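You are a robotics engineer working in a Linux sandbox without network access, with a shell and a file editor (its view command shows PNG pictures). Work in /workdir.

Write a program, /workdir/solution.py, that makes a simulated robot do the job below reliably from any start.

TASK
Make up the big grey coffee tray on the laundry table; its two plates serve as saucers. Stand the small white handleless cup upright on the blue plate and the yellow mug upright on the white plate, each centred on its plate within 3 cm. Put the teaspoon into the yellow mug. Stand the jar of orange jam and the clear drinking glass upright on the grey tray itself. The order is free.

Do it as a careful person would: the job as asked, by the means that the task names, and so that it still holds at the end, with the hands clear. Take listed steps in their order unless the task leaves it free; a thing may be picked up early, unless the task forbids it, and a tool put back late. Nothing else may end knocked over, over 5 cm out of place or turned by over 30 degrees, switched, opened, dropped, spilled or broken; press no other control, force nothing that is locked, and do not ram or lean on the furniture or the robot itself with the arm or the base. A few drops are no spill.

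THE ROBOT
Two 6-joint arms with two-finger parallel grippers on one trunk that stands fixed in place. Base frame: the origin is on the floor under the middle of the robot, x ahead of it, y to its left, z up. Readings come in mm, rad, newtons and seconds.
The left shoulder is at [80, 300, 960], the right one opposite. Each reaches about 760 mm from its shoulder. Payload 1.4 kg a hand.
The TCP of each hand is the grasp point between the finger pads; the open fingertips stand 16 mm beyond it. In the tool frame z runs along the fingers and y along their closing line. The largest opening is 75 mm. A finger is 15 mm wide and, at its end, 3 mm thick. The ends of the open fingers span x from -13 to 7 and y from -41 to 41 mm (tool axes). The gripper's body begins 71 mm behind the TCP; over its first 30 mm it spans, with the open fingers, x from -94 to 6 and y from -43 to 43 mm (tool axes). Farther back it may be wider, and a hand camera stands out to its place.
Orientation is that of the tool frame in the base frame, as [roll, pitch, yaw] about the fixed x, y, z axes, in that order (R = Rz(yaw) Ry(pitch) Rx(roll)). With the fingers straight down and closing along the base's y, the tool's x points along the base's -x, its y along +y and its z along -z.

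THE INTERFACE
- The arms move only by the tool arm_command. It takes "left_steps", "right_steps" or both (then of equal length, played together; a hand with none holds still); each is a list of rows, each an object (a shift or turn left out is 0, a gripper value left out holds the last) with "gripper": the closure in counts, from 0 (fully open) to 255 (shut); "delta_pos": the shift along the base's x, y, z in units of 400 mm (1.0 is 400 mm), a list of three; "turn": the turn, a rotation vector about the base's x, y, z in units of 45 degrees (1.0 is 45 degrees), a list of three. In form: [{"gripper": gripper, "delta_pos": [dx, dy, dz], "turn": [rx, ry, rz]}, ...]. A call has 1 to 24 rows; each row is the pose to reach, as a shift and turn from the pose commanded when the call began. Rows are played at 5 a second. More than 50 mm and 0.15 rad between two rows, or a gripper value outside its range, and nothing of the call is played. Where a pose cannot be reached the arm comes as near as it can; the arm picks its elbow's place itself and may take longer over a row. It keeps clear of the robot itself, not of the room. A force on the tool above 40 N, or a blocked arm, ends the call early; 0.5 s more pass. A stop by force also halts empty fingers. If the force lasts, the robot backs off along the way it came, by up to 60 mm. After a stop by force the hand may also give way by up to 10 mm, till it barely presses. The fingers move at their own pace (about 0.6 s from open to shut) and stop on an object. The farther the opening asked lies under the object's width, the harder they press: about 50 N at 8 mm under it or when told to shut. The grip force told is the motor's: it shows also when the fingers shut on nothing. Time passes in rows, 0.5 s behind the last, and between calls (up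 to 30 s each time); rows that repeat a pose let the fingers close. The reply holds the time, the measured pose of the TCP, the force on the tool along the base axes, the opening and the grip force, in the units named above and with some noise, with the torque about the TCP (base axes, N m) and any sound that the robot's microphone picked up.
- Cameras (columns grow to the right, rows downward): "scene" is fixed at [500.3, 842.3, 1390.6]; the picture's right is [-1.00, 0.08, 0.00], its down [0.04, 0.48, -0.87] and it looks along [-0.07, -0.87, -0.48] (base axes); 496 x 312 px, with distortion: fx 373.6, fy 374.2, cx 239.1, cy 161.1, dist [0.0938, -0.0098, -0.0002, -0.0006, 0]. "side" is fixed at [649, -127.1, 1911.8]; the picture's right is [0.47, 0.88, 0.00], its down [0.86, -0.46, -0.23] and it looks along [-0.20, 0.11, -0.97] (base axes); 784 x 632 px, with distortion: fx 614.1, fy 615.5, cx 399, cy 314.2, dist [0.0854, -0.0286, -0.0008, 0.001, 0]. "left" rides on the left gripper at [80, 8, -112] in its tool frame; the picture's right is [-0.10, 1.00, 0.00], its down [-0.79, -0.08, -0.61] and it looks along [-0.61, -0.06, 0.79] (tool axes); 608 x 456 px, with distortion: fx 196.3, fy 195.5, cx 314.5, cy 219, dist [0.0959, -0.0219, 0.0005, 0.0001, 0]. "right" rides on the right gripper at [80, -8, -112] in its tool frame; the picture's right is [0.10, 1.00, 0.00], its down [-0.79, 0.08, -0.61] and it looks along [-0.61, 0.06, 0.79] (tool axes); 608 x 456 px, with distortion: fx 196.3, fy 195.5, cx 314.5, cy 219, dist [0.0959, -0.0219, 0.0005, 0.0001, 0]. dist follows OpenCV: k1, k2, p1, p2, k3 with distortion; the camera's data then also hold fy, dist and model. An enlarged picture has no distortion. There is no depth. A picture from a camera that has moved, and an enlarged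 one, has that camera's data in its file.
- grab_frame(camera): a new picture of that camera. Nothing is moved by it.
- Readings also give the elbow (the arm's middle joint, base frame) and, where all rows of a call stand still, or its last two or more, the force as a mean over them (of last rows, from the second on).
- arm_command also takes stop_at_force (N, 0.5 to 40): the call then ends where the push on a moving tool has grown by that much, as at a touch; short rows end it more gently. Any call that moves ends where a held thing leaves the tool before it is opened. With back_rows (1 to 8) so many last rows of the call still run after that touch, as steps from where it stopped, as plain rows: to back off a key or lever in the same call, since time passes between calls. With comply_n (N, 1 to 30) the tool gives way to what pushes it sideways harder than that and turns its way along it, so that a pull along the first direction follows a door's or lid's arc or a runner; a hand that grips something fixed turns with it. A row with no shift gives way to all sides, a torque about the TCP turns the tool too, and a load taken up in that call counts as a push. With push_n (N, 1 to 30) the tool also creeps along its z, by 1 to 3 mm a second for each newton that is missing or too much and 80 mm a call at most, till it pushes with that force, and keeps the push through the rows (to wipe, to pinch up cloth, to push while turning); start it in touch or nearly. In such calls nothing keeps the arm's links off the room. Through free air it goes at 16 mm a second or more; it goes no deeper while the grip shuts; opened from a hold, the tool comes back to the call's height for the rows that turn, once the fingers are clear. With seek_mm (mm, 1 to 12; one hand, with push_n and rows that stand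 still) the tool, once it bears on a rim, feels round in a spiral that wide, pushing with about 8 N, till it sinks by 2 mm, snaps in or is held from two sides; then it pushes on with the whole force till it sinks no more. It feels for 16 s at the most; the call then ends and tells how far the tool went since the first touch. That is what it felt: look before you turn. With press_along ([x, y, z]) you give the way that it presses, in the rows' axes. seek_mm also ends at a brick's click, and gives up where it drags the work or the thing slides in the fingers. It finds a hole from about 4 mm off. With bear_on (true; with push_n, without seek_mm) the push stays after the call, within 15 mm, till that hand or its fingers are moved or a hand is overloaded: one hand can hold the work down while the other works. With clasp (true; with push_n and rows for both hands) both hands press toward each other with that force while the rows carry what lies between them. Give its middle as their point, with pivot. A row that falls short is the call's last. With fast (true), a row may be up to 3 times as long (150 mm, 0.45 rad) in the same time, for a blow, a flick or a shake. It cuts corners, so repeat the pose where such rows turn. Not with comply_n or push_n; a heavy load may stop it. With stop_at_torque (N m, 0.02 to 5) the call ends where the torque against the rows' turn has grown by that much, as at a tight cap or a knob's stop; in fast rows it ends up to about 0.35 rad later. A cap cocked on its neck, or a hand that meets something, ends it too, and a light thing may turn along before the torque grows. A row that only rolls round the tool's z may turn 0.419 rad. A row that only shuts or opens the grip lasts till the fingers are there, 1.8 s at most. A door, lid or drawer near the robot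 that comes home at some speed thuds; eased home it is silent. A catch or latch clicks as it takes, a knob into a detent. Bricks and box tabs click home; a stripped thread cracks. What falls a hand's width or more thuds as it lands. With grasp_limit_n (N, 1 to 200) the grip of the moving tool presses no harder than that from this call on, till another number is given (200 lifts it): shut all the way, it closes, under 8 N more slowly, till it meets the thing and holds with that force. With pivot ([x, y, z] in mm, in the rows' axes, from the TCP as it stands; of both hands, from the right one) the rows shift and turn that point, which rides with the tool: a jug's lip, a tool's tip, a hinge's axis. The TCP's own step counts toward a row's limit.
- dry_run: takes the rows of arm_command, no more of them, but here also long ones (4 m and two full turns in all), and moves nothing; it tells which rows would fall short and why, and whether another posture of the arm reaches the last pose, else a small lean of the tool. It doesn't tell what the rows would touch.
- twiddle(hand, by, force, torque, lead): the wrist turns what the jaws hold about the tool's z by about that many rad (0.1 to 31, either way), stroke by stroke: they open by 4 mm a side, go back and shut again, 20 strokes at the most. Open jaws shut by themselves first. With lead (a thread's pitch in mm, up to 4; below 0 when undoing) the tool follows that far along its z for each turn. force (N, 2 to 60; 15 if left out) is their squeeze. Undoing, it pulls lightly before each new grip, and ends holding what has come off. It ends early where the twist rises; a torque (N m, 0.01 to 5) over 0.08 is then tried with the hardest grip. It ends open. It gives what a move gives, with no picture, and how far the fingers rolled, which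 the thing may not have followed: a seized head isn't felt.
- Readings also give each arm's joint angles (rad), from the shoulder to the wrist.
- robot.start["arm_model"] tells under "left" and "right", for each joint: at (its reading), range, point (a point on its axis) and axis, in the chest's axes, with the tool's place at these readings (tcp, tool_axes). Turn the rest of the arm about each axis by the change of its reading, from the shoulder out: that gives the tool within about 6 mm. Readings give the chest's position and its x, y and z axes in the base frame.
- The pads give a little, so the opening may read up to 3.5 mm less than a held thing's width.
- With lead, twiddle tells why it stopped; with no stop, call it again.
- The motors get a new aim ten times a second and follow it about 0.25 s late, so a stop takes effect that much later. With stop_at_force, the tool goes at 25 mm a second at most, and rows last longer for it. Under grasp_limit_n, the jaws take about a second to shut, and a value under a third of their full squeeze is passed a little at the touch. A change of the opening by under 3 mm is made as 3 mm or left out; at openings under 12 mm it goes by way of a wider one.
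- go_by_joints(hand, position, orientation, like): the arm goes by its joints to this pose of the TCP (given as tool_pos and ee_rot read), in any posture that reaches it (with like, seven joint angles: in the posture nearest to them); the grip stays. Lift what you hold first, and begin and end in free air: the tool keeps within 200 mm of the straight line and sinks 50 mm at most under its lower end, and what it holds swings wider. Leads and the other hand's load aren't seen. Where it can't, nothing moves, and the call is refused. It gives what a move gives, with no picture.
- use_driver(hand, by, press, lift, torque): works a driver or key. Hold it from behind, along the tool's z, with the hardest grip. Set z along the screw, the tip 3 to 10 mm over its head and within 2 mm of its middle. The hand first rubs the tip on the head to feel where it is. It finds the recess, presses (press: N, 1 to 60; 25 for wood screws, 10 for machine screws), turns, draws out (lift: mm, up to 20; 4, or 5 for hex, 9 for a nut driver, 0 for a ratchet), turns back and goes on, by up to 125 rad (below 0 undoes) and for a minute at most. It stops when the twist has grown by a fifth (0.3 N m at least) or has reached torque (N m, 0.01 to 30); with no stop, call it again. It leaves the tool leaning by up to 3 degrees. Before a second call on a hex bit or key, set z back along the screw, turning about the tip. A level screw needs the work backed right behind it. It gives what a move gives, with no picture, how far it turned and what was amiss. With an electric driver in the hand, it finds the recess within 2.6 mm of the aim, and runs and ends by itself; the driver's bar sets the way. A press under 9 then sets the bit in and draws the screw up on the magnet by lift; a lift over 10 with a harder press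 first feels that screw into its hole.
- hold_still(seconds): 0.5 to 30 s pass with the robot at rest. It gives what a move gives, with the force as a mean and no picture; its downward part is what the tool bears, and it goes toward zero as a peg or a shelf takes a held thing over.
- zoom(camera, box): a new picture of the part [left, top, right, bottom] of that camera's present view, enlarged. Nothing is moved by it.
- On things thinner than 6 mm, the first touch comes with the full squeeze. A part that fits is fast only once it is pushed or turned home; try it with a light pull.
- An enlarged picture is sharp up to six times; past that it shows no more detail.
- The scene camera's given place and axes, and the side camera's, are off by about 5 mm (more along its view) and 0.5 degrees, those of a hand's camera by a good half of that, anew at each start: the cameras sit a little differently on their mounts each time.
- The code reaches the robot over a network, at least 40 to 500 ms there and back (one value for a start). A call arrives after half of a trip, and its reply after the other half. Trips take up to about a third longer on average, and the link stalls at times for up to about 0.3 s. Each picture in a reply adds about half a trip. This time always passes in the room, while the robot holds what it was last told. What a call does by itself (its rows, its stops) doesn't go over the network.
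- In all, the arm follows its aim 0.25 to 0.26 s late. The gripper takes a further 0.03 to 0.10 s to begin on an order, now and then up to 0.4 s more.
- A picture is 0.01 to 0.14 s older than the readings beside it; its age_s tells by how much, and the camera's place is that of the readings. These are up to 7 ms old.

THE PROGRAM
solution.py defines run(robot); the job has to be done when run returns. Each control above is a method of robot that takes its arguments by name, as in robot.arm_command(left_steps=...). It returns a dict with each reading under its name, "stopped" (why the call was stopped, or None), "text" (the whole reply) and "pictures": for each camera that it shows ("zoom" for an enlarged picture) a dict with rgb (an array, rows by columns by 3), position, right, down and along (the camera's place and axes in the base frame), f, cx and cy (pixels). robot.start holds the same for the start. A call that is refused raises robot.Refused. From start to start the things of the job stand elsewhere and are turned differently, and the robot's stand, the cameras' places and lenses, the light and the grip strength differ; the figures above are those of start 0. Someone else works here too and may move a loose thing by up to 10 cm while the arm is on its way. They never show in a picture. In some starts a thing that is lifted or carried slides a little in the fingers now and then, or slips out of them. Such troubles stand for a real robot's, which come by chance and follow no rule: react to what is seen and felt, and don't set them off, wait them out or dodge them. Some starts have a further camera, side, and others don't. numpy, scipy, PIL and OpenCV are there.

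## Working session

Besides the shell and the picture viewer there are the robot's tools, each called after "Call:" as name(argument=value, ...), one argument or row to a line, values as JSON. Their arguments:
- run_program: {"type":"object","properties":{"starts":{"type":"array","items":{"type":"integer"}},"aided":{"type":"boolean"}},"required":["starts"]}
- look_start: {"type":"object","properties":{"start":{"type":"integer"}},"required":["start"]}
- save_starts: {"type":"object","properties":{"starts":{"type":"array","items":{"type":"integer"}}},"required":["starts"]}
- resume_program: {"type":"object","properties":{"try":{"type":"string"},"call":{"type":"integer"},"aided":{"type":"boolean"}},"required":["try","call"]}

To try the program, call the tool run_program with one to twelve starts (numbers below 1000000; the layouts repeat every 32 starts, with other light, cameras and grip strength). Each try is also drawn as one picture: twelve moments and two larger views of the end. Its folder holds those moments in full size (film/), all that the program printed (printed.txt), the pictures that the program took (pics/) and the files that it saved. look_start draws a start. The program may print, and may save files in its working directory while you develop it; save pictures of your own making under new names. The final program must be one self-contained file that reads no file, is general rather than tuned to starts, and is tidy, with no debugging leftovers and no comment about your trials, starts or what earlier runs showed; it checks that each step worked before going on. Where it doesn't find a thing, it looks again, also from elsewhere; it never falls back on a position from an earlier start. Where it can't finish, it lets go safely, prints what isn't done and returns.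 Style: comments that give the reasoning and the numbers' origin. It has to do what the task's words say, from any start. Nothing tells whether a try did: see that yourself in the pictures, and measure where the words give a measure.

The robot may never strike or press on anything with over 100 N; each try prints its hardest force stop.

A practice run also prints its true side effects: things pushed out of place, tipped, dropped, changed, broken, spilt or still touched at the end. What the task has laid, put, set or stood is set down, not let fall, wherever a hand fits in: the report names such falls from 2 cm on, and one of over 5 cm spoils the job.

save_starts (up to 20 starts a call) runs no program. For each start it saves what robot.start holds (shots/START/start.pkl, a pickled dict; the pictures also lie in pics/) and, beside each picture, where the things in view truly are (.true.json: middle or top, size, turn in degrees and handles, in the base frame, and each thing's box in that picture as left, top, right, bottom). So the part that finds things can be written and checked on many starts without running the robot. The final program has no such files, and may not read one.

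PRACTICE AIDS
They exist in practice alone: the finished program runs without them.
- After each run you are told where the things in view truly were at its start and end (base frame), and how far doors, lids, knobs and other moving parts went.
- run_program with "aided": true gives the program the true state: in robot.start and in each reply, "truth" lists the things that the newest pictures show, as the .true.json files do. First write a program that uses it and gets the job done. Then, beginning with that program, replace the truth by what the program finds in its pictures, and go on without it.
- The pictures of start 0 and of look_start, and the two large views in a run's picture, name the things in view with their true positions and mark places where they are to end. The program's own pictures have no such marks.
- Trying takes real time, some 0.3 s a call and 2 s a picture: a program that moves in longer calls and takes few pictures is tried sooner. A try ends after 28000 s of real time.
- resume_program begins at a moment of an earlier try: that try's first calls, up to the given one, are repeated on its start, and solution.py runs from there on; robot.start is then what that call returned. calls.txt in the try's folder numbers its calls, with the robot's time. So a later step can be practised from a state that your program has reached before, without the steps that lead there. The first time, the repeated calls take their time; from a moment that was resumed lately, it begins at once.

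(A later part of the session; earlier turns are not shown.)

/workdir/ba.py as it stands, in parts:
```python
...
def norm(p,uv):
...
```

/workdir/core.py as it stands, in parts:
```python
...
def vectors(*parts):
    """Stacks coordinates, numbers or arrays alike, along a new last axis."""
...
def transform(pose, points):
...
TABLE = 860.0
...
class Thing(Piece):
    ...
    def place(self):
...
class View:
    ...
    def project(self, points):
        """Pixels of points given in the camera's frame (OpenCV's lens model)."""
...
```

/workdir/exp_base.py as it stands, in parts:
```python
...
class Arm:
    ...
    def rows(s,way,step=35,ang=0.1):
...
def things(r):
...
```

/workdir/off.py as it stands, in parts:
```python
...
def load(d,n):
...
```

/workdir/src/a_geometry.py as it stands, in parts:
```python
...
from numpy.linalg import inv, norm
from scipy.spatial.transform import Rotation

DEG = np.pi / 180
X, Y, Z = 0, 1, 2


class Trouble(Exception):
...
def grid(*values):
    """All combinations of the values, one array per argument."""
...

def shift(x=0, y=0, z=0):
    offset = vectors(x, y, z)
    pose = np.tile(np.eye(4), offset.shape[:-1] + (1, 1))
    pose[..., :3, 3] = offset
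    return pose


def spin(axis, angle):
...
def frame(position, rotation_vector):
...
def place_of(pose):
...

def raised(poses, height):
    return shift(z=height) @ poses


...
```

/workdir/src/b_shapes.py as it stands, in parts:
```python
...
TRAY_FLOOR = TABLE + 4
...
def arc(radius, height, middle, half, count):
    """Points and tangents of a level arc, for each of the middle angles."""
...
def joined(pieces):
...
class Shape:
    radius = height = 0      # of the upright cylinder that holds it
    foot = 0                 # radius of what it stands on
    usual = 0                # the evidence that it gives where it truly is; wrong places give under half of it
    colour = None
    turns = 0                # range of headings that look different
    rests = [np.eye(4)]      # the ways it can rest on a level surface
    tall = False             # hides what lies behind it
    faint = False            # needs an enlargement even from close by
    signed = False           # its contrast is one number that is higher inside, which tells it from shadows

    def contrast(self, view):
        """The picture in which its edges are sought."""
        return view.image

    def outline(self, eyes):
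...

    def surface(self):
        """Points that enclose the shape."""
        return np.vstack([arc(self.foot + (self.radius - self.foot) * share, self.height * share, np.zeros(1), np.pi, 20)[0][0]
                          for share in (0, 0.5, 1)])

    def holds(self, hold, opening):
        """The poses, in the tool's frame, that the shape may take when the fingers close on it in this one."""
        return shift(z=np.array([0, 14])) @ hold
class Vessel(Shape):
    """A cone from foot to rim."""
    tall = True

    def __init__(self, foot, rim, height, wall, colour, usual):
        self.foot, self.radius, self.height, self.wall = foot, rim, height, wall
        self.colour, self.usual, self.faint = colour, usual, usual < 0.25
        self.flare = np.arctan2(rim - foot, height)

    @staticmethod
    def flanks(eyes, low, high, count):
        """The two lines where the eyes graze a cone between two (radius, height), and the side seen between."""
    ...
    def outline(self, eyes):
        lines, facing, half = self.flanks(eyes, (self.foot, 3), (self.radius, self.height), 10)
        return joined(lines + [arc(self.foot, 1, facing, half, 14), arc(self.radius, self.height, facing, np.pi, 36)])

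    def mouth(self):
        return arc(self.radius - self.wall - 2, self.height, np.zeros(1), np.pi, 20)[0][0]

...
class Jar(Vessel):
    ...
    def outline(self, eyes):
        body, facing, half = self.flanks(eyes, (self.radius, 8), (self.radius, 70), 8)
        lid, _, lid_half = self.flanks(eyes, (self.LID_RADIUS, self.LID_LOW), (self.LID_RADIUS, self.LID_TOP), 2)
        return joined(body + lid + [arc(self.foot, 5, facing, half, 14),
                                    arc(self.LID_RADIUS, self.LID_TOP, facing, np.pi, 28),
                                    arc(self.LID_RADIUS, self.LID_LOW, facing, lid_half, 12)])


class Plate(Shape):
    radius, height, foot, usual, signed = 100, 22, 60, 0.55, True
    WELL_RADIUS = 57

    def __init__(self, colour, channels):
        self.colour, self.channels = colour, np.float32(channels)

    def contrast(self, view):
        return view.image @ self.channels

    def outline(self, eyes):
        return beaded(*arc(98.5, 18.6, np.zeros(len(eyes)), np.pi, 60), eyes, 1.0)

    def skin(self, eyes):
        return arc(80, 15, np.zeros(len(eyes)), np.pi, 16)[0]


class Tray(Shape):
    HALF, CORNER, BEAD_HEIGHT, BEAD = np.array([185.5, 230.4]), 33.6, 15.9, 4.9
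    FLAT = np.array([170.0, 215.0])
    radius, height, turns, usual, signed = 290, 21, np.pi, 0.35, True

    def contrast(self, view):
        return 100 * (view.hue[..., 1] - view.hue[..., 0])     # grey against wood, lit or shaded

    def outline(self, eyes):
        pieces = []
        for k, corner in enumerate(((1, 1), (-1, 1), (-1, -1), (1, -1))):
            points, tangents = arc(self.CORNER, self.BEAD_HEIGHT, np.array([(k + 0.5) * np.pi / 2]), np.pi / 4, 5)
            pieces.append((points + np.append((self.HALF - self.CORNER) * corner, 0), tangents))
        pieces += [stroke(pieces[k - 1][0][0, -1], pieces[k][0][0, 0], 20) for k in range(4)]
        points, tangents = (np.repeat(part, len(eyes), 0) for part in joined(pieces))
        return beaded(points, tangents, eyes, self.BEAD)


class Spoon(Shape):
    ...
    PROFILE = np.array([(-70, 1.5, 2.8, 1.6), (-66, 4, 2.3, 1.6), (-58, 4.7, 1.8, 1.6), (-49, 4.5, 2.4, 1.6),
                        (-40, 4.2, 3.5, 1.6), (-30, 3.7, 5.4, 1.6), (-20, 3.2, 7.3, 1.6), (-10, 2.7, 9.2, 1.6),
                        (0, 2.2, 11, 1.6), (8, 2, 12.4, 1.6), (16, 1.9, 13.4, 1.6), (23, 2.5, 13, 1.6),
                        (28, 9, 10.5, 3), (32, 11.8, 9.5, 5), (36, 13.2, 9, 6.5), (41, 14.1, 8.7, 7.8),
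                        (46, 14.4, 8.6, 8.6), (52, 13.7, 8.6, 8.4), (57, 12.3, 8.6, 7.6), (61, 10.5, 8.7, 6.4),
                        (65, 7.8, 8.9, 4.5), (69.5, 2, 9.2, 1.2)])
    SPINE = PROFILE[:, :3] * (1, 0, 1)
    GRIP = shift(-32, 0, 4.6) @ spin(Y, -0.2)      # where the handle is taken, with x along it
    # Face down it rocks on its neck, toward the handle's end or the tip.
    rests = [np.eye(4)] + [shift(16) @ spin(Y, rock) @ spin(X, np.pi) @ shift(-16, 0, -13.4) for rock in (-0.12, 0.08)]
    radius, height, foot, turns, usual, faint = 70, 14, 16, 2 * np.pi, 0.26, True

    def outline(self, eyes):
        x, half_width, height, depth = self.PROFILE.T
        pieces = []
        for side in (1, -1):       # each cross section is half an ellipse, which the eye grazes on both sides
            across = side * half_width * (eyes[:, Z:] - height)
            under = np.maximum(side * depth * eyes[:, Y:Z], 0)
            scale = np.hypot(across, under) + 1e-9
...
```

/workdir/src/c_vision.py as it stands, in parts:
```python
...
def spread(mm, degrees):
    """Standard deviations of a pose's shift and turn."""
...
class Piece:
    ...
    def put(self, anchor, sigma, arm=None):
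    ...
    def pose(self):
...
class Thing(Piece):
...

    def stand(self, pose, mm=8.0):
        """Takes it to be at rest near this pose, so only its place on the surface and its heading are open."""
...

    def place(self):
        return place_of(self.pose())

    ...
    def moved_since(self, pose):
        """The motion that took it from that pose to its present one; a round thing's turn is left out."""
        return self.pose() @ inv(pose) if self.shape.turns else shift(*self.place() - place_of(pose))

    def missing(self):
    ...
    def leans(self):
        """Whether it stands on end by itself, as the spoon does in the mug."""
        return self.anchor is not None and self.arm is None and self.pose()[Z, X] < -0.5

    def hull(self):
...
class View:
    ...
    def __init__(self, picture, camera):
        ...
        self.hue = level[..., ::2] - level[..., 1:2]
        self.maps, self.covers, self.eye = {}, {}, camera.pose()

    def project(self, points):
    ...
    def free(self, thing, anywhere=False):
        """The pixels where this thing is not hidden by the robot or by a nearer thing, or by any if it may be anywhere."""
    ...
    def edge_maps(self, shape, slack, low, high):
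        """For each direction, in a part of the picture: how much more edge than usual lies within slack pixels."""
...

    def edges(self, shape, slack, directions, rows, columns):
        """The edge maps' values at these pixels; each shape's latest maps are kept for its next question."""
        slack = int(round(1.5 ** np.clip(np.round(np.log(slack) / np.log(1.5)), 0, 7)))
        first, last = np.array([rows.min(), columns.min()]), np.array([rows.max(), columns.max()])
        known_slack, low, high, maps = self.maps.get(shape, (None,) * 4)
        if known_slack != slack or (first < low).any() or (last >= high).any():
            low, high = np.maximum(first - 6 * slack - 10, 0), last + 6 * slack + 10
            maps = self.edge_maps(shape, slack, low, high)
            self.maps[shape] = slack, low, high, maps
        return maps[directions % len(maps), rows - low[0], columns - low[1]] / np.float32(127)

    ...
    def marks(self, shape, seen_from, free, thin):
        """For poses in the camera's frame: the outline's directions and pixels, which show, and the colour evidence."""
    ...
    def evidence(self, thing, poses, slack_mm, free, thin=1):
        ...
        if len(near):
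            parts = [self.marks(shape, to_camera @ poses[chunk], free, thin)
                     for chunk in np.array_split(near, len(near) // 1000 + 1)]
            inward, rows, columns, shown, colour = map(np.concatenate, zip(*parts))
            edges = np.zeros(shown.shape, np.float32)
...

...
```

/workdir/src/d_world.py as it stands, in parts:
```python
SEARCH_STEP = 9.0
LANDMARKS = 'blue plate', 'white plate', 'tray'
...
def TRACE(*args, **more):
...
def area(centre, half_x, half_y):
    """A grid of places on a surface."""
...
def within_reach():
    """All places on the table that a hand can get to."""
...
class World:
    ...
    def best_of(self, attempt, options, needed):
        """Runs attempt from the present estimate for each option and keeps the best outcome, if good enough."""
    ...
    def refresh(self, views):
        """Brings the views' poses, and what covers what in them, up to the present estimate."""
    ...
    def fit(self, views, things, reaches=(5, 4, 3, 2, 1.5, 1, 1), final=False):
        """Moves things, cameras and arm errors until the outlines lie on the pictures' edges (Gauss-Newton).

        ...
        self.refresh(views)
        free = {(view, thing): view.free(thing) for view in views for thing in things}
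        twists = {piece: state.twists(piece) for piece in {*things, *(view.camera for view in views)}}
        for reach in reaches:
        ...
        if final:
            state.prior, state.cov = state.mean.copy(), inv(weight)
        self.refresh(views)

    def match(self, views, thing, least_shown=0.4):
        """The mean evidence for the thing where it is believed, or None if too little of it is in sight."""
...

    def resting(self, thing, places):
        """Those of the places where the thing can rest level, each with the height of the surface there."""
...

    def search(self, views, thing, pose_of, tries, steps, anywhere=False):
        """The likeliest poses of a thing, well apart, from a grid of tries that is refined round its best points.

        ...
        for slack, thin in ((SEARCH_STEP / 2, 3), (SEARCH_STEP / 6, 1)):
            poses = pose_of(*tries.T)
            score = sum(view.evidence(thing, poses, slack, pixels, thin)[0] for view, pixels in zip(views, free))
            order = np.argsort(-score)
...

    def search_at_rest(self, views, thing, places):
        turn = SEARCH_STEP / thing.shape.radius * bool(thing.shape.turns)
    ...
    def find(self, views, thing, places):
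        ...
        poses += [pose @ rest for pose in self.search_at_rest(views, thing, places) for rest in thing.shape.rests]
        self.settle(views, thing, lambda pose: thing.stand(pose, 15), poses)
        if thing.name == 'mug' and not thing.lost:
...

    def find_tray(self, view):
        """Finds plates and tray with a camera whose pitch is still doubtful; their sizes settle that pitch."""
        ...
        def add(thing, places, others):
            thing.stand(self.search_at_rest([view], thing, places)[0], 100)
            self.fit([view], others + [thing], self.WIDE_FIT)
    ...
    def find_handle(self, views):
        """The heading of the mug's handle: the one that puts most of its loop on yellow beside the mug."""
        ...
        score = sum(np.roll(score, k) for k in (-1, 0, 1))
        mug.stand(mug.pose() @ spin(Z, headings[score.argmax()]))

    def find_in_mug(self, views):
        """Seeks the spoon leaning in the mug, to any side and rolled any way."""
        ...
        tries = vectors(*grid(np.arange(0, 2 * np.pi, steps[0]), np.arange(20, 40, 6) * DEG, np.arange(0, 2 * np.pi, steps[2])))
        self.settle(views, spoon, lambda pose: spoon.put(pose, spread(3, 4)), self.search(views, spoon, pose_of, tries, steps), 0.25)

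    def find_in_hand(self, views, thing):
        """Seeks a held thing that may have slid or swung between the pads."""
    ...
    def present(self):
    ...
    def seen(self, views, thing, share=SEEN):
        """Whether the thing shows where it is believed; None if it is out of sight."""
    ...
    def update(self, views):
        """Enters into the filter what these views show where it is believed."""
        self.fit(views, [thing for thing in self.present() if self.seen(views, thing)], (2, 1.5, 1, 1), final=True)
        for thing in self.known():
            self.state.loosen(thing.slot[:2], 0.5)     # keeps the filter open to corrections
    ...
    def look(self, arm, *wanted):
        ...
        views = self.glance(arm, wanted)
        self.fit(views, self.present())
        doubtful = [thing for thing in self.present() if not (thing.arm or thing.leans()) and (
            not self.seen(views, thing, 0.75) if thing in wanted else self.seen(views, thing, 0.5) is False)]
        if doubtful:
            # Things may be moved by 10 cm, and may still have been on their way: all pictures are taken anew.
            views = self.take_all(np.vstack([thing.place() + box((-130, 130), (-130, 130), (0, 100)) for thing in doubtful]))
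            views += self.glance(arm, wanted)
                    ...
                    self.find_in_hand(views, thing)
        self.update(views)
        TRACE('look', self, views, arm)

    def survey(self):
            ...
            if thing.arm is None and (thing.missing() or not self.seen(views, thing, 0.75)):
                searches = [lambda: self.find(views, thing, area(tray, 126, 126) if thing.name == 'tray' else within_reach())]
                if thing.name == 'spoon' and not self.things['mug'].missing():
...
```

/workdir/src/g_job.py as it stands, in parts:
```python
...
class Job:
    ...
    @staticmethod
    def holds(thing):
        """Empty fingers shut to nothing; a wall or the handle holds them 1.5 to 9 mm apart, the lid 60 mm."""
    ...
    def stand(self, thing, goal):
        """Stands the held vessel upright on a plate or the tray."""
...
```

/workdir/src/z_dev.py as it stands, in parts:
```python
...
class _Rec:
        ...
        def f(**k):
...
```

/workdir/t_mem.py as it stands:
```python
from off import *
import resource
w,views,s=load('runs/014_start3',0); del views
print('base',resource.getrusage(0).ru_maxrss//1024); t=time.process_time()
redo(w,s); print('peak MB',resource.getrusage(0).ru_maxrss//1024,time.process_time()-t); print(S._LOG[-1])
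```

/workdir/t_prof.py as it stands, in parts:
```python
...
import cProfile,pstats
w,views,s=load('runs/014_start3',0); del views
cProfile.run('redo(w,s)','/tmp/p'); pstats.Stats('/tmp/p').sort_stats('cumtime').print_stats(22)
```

View /workdir/runs/017_start37/film.png

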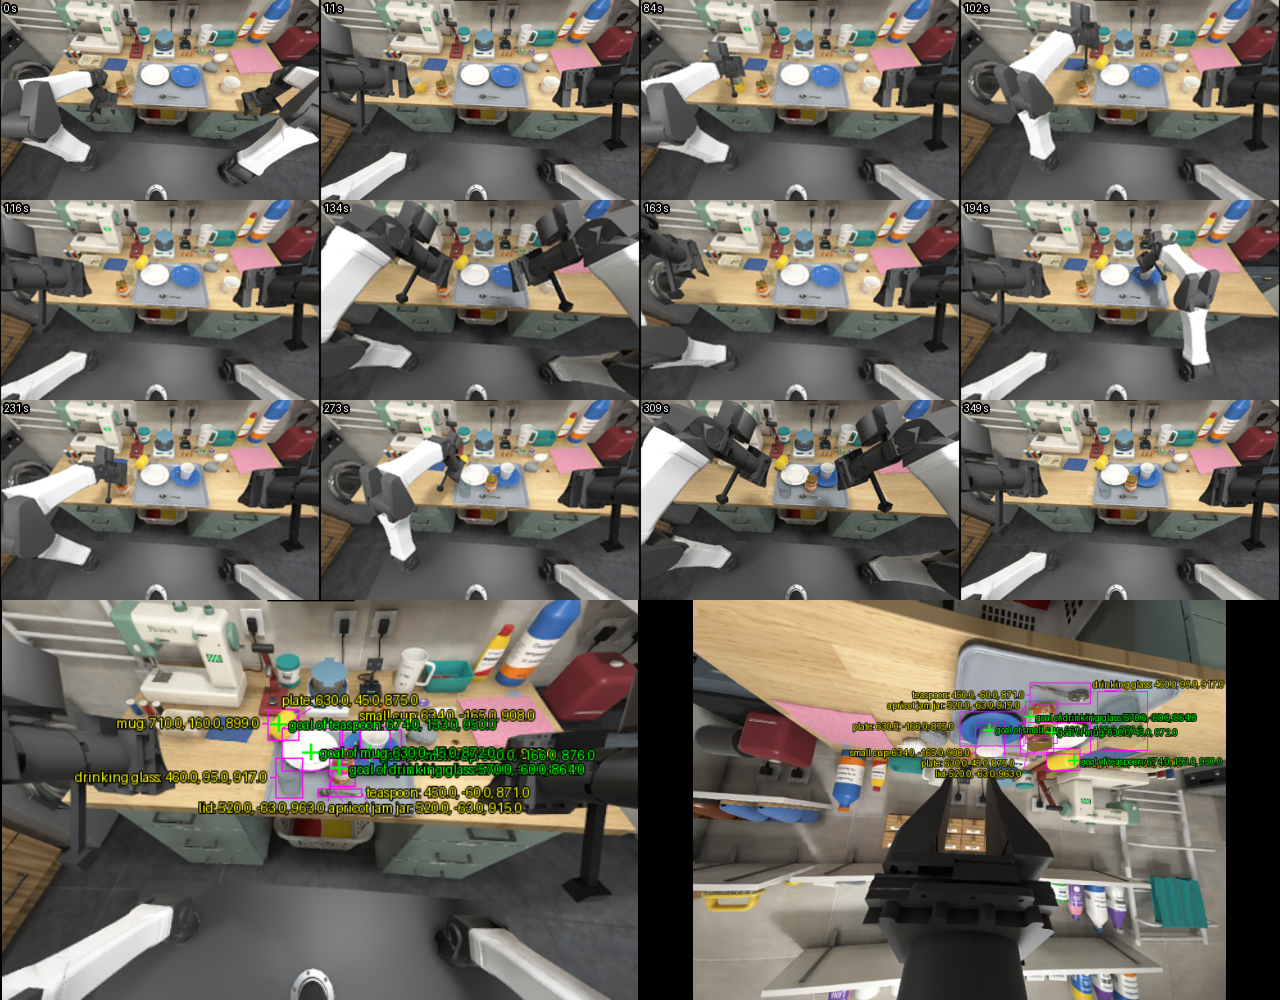

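```bash
cd /workdir && cat > t_slide.py <<'E'
import glob,re,numpy as np
for d in sorted(glob.glob('runs/01[3-9]_*')+glob.glob('runs/02*')):
    try: L=open(d+'/trace.txt').read().split('\n')
    except: continue
    last={}; out=[]
    for l in L:
        if l.startswith('width'): last={}
        m=re.search(r'(\w+) [-\d.]+(?:!LOST)?\[[^\]]*\] HELD tilt ([\d.]+)\((\d+)\).*? at \[([^\]]*)\]',l)
        if m:
            n,t,tt,at=m.group(1),float(m.group(2)),int(m.group(3)),np.array(eval(m.group(4)))
            if n in last and np.abs(at-last[n]).max()>4.5: out.append('%s %s d%s tilt %.0f(%d)'%(l.split()[0],n,(at-last[n]).tolist(),t,tt))
            last[n]=at
    if out: print(d[5:],' | '.join(out))
E
python3 t_slide.py; sed -i "s#014_start3#017_start20#" t_mem.py; python3 t_mem.py; cat t_prof.py
```

```text
013_start1 look#19 spoon d[-6.0, -1.0, -4.0] tilt 98(97)
014_start3 look#5 mug d[-8.0, 2.0, 9.0] tilt 7(7)
015_start10 look#22 spoon d[-5.0, -1.0, 0.0] tilt 87(88)
015_start15 look#34 glass d[1.0, -1.0, 5.0] tilt 3(2)
016_start0 look#23 spoon d[-1.0, 1.0, 6.0] tilt 86(87)
016_start16 look#10 mug d[-3.0, 2.0, 5.0] tilt 5(6)
017_start21 look#6 mug d[1.0, -3.0, 6.0] tilt 2(5)
017_start37 look#26 glass d[0.0, -2.0, 12.0] tilt 0(1)
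base 203
peak MB 455 44.55512258
look#0 None n=14: blue 1.03; white 1.13; tray 0.97; mug 1.06[7,-1,0]; jar 1.12[7,-1,2]; cup 0.85[3,-2,0]; glass 1.24[7,-2,0]; spoon 1.15[6,0,0]
from off import *
import cProfile,pstats
w,views,s=load('runs/014_start3',0); del views
cProfile.run('redo(w,s)','/tmp/p'); pstats.Stats('/tmp/p').sort_stats('cumtime').print_stats(22)
```

```bash
cd /workdir && sed -i "s#014_start3#017_start20#" t_prof.py && python3 t_prof.py | cut -c1-150 | head -40; top -bn1 | head -12
```

```text
Fri Jan  1 09:12:31 2027    /tmp/p

         12791395 function calls (12791392 primitive calls) in 32.865 seconds

   Ordered by: cumulative time
   List reduced from 326 to 22 due to restriction <22>

   ncalls  tottime  percall  cumtime  percall filename:lineno(function)
        1    0.000    0.000   32.865   32.865 {built-in method builtins.exec}
        1    0.000    0.000   32.865   32.865 <string>:1(<module>)
        1    0.002    0.002   32.865   32.865 /workdir/off.py:31(redo)
        1    0.000    0.000   32.862   32.862 <string>:978(survey)
        5    0.000    0.000   26.425    5.285 <string>:994(<lambda>)
        5    0.000    0.000   26.421    5.284 <string>:826(find)
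     1164    0.565    0.000   17.200    0.015 <string>:582(evidence)
        9    0.000    0.000   17.131    1.903 <string>:693(best_of)
     8021    0.048    0.000   16.921    0.002 {built-in method builtins.sum}
       20    0.006    0.000   15.815    0.791 <string>:807(search_at_rest)
       20    0.008    0.000   15.797    0.790 <string>:788(search)
      210    0.008    0.000   15.345    0.073 <string>:798(<genexpr>)
       51    0.535    0.010   14.246    0.279 <string>:728(fit)
     3486    1.243    0.000   13.290    0.004 <string>:568(marks)
        5    0.000    0.000   13.000    2.600 <string>:814(settle)
       21    0.002    0.000   12.411    0.591 <string>:818(attempt)
    11050    1.145    0.000    8.932    0.001 <string>:600(offsets)
    79408    5.588    0.000    5.588    0.000 <string>:495(project)
        4    0.000    0.000    4.816    1.204 <string>:858(align)
     2878    1.879    0.001    4.165    0.001 <string>:330(outline)
   183072    0.424    0.000    3.389    0.000 <string>:27(vectors)
        1    0.000    0.000    3.120    3.120 <string>:834(find_tray)


top - 09:12:31 up  7:26,  0 users,  load average: 1.03, 2.27, 7.06
Tasks: 80 total, 1 running, 79 sleep, 0 d-sleep, 0 stopped, 0 zombie
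%Cpu(s):  0.0 us,  0.0 sy,  0.0 ni,100.0 id,  0.0 wa,  0.0 hi,  0.0 si,  0.0 st 
MiB Mem :   3984.7 total,   3346.6 free,    343.2 used,    527.2 buff/cache     
MiB Swap:      0.0 total,      0.0 free,      0.0 used.   3641.6 avail Mem 

  PID USER      PR  NI    VIRT    RES    SHR S  %CPU  %MEM     TIME+ COMMAND
    1 root      10 -10   65568  13456   9968 S   0.0   0.3   1:37.79 process_a+
    2 root      20   0       0      0      0 S   0.0   0.0   0:00.00 kthreadd
    3 root      20   0       0      0      0 S   0.0   0.0   0:00.00 pool_work+
    4 root       0 -20       0      0      0 I   0.0   0.0   0:00.00 kworker/R+
    5 root       0 -20       0      0      0 I   0.0   0.0   0:00.00 kworker/R+
```

```bash
cd /workdir && cat > t_top.py <<'E'
from off import *
import json
d=sys.argv[1]
w,views,s=load(d,int(sys.argv[2]))
t=w.things['tray'].place()
out=[]
for v in views[:4]:
    if v.name not in('side','scene'): continue
    xs=np.arange(500,-300,-1.); ys=np.arange(750,-650,-1.)
    P=vectors(t[0]+xs[:,None],t[1]+ys[None,:],TABLE).reshape(-1,3)
    u=v.project(transform(inv(v.eye),P)).reshape(len(xs),len(ys),2).astype(np.float32)
    im=cv2.remap(v.image,u,None,cv2.INTER_CUBIC).clip(0,255).astype(np.uint8).copy()
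    for x in range(-200,500,100): cv2.line(im,(0,500-x),(1400,500-x),(0,255,0),1); cv2.putText(im,str(x),(0,500-x),0,.6,(255,0,0),2)
    for y in range(-600,800,100): cv2.line(im,(750-y,0),(750-y,800),(0,255,0),1); cv2.putText(im,str(y),(750-y,790),0,.6,(255,0,0),2)
    out.append((v.name,im))
cv2.imwrite('v/a.png',dict(out)['side'][...,::-1])
E
for d in runs/017_start{20,21,23,32,33,34,36,38,39}; do python3 -c "
import json;print('$d',json.load(open('$d/pics/000_side.json'))['position'])"; done; python3 t_top.py runs/014_start6 1
```

```text
runs/017_start20 [369.0, -241.5, 1967.7]
runs/017_start21 [545.7, -319.3, 1947.6]
runs/017_start23 [448.5, -343.1, 1961.5]
runs/017_start32 [545.6, 39.8, 1936.0]
runs/017_start33 [135.0, -270.5, 1927.9]
runs/017_start34 [448.6, -294.3, 1950.1]
runs/017_start36 [186.3, 99.7, 1933.9]
runs/017_start38 [472.6, 71.2, 1983.9]
runs/017_start39 [-423.7, 1081.7, 2012.8]Traceback (most recent call last):
  File "/workdir/t_top.py", line 16, in <module>
    cv2.imwrite('v/a.png',dict(out)['side'][...,::-1])
                          ~~~~~~~~~^^^^^^^^
KeyError: 'side'
```

```bash
cd /workdir && sed -i 's/^t=w.things/redo(w,s); w.refresh(views)\nt=w.things/' t_top.py && python3 t_top.py runs/017_start38 0
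```

```text
(no output)
```

View /workdir/v/a.png

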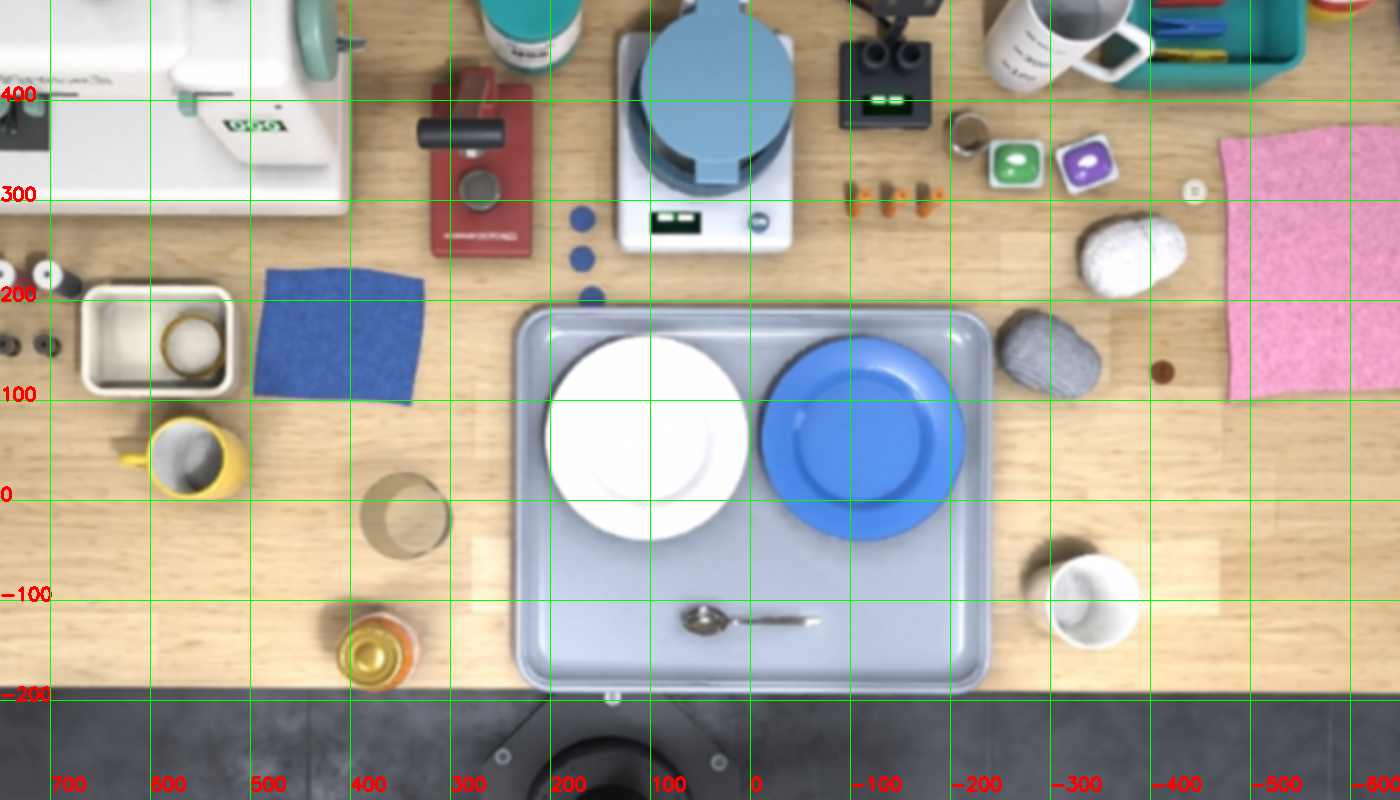

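```bash
cd /workdir && mkdir -p bak && cp -r src bak/src_017 && python3 - <<'E'
def edit(p,*pairs):
    s=open(p).read()
    for a,b in pairs:
        if isinstance(a,tuple): a=s[s.index(a[0]):s.index(a[1],s.index(a[0]))]
        assert s.count(a)==1,(p,a,s.count(a))
        s=s.replace(a,b)
    open(p,'w').write(s)
open('ed.py','w').write('''def edit(p,*pairs):
    s=open(p).read()
    for a,b in pairs:
        if isinstance(a,tuple): a=s[s.index(a[0]):s.index(a[1],s.index(a[0]))]
        assert s.count(a)==1,(p,a,s.count(a))
        s=s.replace(a,b)
    open(p,'w').write(s)
''')
edit('src/a_geometry.py',
("from scipy.spatial.transform import Rotation\n","from scipy.sparse.csgraph import dijkstra\nfrom scipy.spatial.distance import cdist\nfrom scipy.spatial.transform import Rotation\n"),
("X, Y, Z = 0, 1, 2\n","X, Y, Z = 0, 1, 2\nUP = np.array([0.0, 0.0, 1.0])\n"),
('''def raised(poses, height):
    return shift(z=height) @ poses
''','''def raised(poses, height, up=UP):
    return shift(*np.multiply.outer(up, height)) @ poses
'''),
('''def shift(x=0''','''def chunks(array, size):
    """Parts of a long array, so that the work on it needs little memory."""
    return np.array_split(array, len(array) // size + 1)


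def shift(x=0'''))

edit('src/b_shapes.py',
("    rests = [np.eye(4)]      # the ways it can rest on a level surface\n","    falls = ()               # the ways it can lie after a fall, before it has rocked into rest\n"),
(("    def surface(self):\n        \"\"\"Points that enclose","    def holds("),'''    def surface(self):
        """Points that enclose the shape."""
        share, angle = grid(np.linspace(0, 1, 6), np.arange(0, 360, 22.5) * DEG)
        radius = self.foot + (self.radius - self.foot) * share
        return vectors(radius * np.cos(angle), radius * np.sin(angle), self.height * share)

'''),
('''    """A cone from foot to rim."""
    tall = True
''','''    """A cone from foot to rim."""
    tall, falls = True, (np.eye(4), spin(Y, np.pi / 2))
'''),
('''        return joined(lines + [arc(self.foot, 1, facing, half, 14), arc(self.radius, self.height, facing, np.pi, 36)])
''','''        return joined(lines + [arc(self.foot, 1, facing, np.where(eyes[:, Z] < 0, np.pi, half), 14),
                               arc(self.radius, self.height, facing, np.where(eyes[:, Z] > self.height, np.pi, half), 36)])
'''),
('''        return joined(body + lid + [arc(self.foot, 5, facing, half, 14),
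                                    arc(self.LID_RADIUS, self.LID_TOP, facing, np.pi, 28),
''','''        top_half = np.where(eyes[:, Z] > self.LID_TOP, np.pi, lid_half)
        return joined(body + lid + [arc(self.foot, 5, facing, np.where(eyes[:, Z] < 0, np.pi, half), 14),
                                    arc(self.LID_RADIUS, self.LID_TOP, facing, top_half, 28),
'''),
("    WELL_RADIUS = 57\n","    PROFILE = (57, 72, 100), (4.5, 13, 20)       # its top's height by the distance from its middle\n"),
("    FLAT = np.array([170.0, 215.0])\n","    FLAT = np.array([170.0, 215.0])\n    PROFILE = (0, 12, 20), (4, 21, 21)           # its top's height by the distance beyond the flat\n"),
(("    # Face down it rocks","    radius, height, foot, turns"),"    falls = np.eye(4), spin(X, np.pi)\n"),
("radius, height, foot, turns, usual, faint = 70, 14, 16, 2 * np.pi, 0.26, True","radius, height, turns, usual, faint = 70, 14, 2 * np.pi, 0.26, True"),
("    radius, height, foot, usual, signed = 100, 22, 60, 0.55, True\n","    radius, height, usual, signed = 100, 22, 0.55, True\n"),
("    foot = 0                 # radius of what it stands on\n",""),
)
# surface() belongs to the vessels
s=open('src/b_shapes.py').read()
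a=s[s.index("    def surface(self):\n        \"\"\"Points that enclose"):s.index("    def holds(")]
s=s.replace(a,'''    def surface(self):
        """Points that enclose the shape."""
        return arc(self.radius, self.height, np.zeros(1), np.pi, 20)[0][0]

''')
s=s.replace("    def mouth(self):",a.replace('        """Points that enclose the shape."""\n','')+"    def mouth(self):")
open('src/b_shapes.py','w').write(s)

edit('src/c_vision.py',
(("    def stand(self, pose","    def place(self):"),'''    def rest(self, pose, mm=8.0):
        """Takes it to be at rest near this pose; if that is level, only its place and its heading are open."""
        level = spread((mm, mm, 0.3), (0.1, 0.1, 3 if self.shape.turns else 0.1))
        self.put(pose, level if pose[Z, Z] > 0.9999 else spread(6, 6))

'''),
('''        return self.pose() @ inv(pose) if self.shape.turns else shift(*self.place() - place_of(pose))
''','''        if self.shape.turns:
            return self.pose() @ inv(pose)
        return frame(self.place(), np.cross(pose[:3, Z], self.pose()[:3, Z])) @ shift(*-place_of(pose))
'''),
('''        """Whether it stands on end by itself, as the spoon does in the mug."""
        return self.anchor is not None and self.arm is None and self.pose()[Z, X] < -0.5
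''','''        """Whether it is the spoon and stands on end by itself, as it does in the mug."""
        return self.name == 'spoon' and self.anchor is not None and self.arm is None and self.pose()[Z, X] < -0.7

    def way_in(self):
        """The side from which the fingers come: a vessel's mouth or lid, wherever that points."""
        return self.pose()[:3, Z] if self.shape.tall else UP
'''),
('''        self.maps, self.covers, self.eye = {}, {}, camera.pose()
''','''        self.maps, self.covers, self.eye = (None,) * 4, {}, camera.pose()
        self.counted = set()      # the things whose edges in this picture the filter has taken in
'''),
(("    def edges(self, shape","        return maps[directions"),'''    def edges(self, shape, slack, directions, rows, columns):
        """The edge maps' values at these pixels; the latest maps are kept for the next question."""
        slack = int(round(1.5 ** np.clip(np.round(np.log(slack) / np.log(1.5)), 0, 7)))
        first, last = np.array([rows.min(), columns.min()]), np.array([rows.max(), columns.max()])
        kind, low, high, maps = self.maps
        if kind != (shape, slack) or (first < low).any() or (last >= high).any():
            low, high = np.maximum(first - 6 * slack - 10, 0), last + 6 * slack + 10
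            maps = self.edge_maps(shape, slack, low, high)
            self.maps = (shape, slack), low, high, maps
'''),
('''            parts = [self.marks(shape, to_camera @ poses[chunk], free, thin)
                     for chunk in np.array_split(near, len(near) // 1000 + 1)]
''','''            parts = [self.marks(shape, to_camera @ poses[chunk], free, thin) for chunk in chunks(near, 1000)]
'''))

edit('src/d_world.py',
('''        free = {(view, thing): view.free(thing) for view in views for thing in things}
''','''        free = {(view, thing): view.free(thing) for view in views for thing in things if thing not in view.counted}
'''),
('''            state.prior, state.cov = state.mean.copy(), inv(weight)
''','''            state.prior, state.cov = state.mean.copy(), inv(weight)
            for view in views:
                view.counted.update(things)
'''),
(("    def resting(self, thing","    def search(self"),'''    def beyond_tray(self, points):
        """How far each point lies outside the tray's flat floor."""
        return (np.abs(transform(inv(self.things['tray'].pose()), points)[..., :2]) - Tray.FLAT).max(-1)

    def ground(self, points):
        """The height of table, tray or plate under each point."""
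        height = TABLE + np.interp(self.beyond_tray(points), *Tray.PROFILE, right=0)
        for name in LANDMARKS[:2]:
            from_middle = norm(points[..., :2] - self.things[name].place()[:2], axis=-1)
            height = np.maximum(height, TRAY_FLOOR + np.interp(from_middle, *Plate.PROFILE, right=-np.inf))
        return height

    def standing(self, thing, x, y, heading):
        """Poses in which the thing stands level at x, y."""
        if thing.name in LANDMARKS:
            return shift(x, y, TABLE if thing.name == 'tray' else TRAY_FLOOR) @ spin(Z, heading)
        return shift(x, y, self.ground(vectors(x, y, TABLE))) @ spin(Z, heading)

    def fallen(self, thing, way, x, y, heading):
        """Poses in which it lies that way with its middle over x, y, rocked as low as rims and plates let it."""
        way = way @ shift(z=-thing.shape.height / 2)
        surface = thing.shape.surface()
        underside = surface[transform(way, surface)[:, Z] < (-15 if thing.shape.tall else 15)]
        poses = shift(x, y) @ spin(Z, heading) @ (spin(Y, np.arange(-28, 29, 7) * DEG) @ way)[:, None]
        points = transform(poses, underside)
        heights = (self.ground(points) - points[..., Z]).max(-1)
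        return raised(poses[heights.argmin(0), np.arange(len(x))], heights.min(0))

'''),
("            poses = pose_of(*tries.T)\n","            poses = np.concatenate([pose_of(*chunk.T) for chunk in chunks(tries, 500)])\n"),
(("    def search_at_rest(self","    def find_tray("),'''    def search_at_rest(self, views, thing, places, way=None):
        """The likeliest poses of a thing that stands on one of these places, or has fallen there that way."""
        pose_of = functools.partial(self.standing, thing) if way is None else functools.partial(self.fallen, thing, way)
        turns = thing.shape.turns if way is None else 2 * np.pi
        turn = SEARCH_STEP / thing.shape.radius * bool(turns)
        index, heading = grid(np.arange(len(places)), np.arange(0, turns, 1.5 * turn) if turns else [0])
        return self.search(views, thing, pose_of, np.c_[places[index], heading], (SEARCH_STEP, SEARCH_STEP, turn), True)

    def settle(self, views, thing, put, poses, least_shown=0.4):
        """Fits a thing from each of the poses and keeps the best; if none is good enough, it is marked as lost."""
        def attempt(pose):
            put(pose)
            self.fit(views, [thing], (4, 3, 2, 1.5, 1))
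            return self.match(views, thing, least_shown)

        thing.lost = True
        self.update(views)       # the other things hold the cameras in place meanwhile
        for view in views:
            view.counted.discard(thing)
        thing.lost = not self.best_of(attempt, poses, self.SEEN * thing.shape.usual)
        self.refresh(views)

    def find(self, views, thing, places, fallen=False):
        """Seeks a thing at rest where it was and on these places, and tells whether it is found."""
        poses = [] if thing.missing() or thing.leans() else [thing.pose()]
        for way in thing.shape.falls if fallen else [None]:
            poses += self.search_at_rest(views, thing, places, way)
        self.settle(views, thing, lambda pose: thing.rest(pose, 15), poses)
        if thing.name == 'mug' and not thing.lost:
            self.find_handle(views)
        return not thing.lost

    def find_anywhere(self, views, thing):
        """Seeks a thing in the likeliest places first: standing, then fallen where it was last, then fallen anywhere."""
        in_mug = thing.name == 'spoon' and thing.anchor is not None and not self.things['mug'].missing()
        near = area(self.things['tray' if thing.anchor is None else thing.name].place(), 207, 207)
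        searches = [] if not (in_mug and thing.leans()) else [lambda: self.find_in_mug(views)]
        searches += [lambda: self.find(views, thing, near if thing.name in ('tray', 'spoon') else within_reach())]
        searches += [lambda: self.find_in_mug(views)] * (in_mug and not thing.leans())
        if thing.shape.falls:
            searches += [lambda: self.find(views, thing, near, True), lambda: self.find(views, thing, within_reach(), True)]
        any(search() for search in searches)

'''),
("            thing.stand(self.search_at_rest([view], thing, places)[0], 100)","            thing.rest(self.search_at_rest([view], thing, places)[0], 100)"),
("        mug.stand(mug.pose() @ spin(Z, headings[score.argmax()]))","        mug.rest(mug.pose() @ spin(Z, headings[score.argmax()]))"),
("self.search(views, spoon, pose_of, tries, steps), 0.25)\n","self.search(views, spoon, pose_of, tries, steps), 0.25)\n        return not spoon.lost\n"),
('''        self.fit(views, [thing for thing in self.present() if self.seen(views, thing)], (2, 1.5, 1, 1), final=True)
''','''        fresh = [thing for thing in self.present() if any(thing not in view.counted for view in views)]
        self.fit(views, [thing for thing in fresh if self.seen(views, thing)], (2, 1.5, 1, 1), final=True)
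'''),
('''            self.fit(views, self.present())
            for thing in doubtful:
                if not self.seen(views, thing, 0.8):
                    self.find(views, thing, area(thing.place(), 126, 126))
                    self.fit(views, self.present(), self.WIDE_FIT)
''','''            self.fit(views, [thing for thing in self.present() if thing not in doubtful], self.WIDE_FIT[2:])
            self.fit(views, self.present())
            for thing in doubtful:
                if not self.seen(views, thing, 0.8):
                    self.find(views, thing, area(thing.place(), 126, 126))
'''),
(("                searches = [lambda: self.find(views, thing, area(tray","        self.update(views)\n        TRACE('look', self, views, None)"),"                self.find_anywhere(views, thing)\n"),
)
E
sed -i 's/thing\.stand(/thing.rest(/' src/g_job.py; grep -n "\.stand(\|\.foot\|WELL_RADIUS" src/*.py; python3 t_mem.py
```

```text
src/b_shapes.py:72:        self.foot, self.radius, self.height, self.wall = foot, rim, height, wall
src/b_shapes.py:88:        lines, facing, half = self.flanks(eyes, (self.foot, 3), (self.radius, self.height), 10)
src/b_shapes.py:89:        return joined(lines + [arc(self.foot, 1, facing, np.where(eyes[:, Z] < 0, np.pi, half), 14),
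src/b_shapes.py:94:        radius = self.foot + (self.radius - self.foot) * share
src/b_shapes.py:102:        return joined([arc(self.foot + (self.radius - self.foot) * share, self.height * share, facing, 1.0, 5)
src/b_shapes.py:113:        return joined(body + lid + [arc(self.foot, 5, facing, np.where(eyes[:, Z] < 0, np.pi, half), 14),
base 208
peak MB 299 23.998570208
look#0 None n=14: blue 1.03; white 1.13; tray 0.97; mug 1.06[8,-1,0]; jar 1.12[7,-1,2]; cup 0.85[4,-2,0]; glass 1.23[7,-2,0]; spoon 1.16[7,0,0]
```

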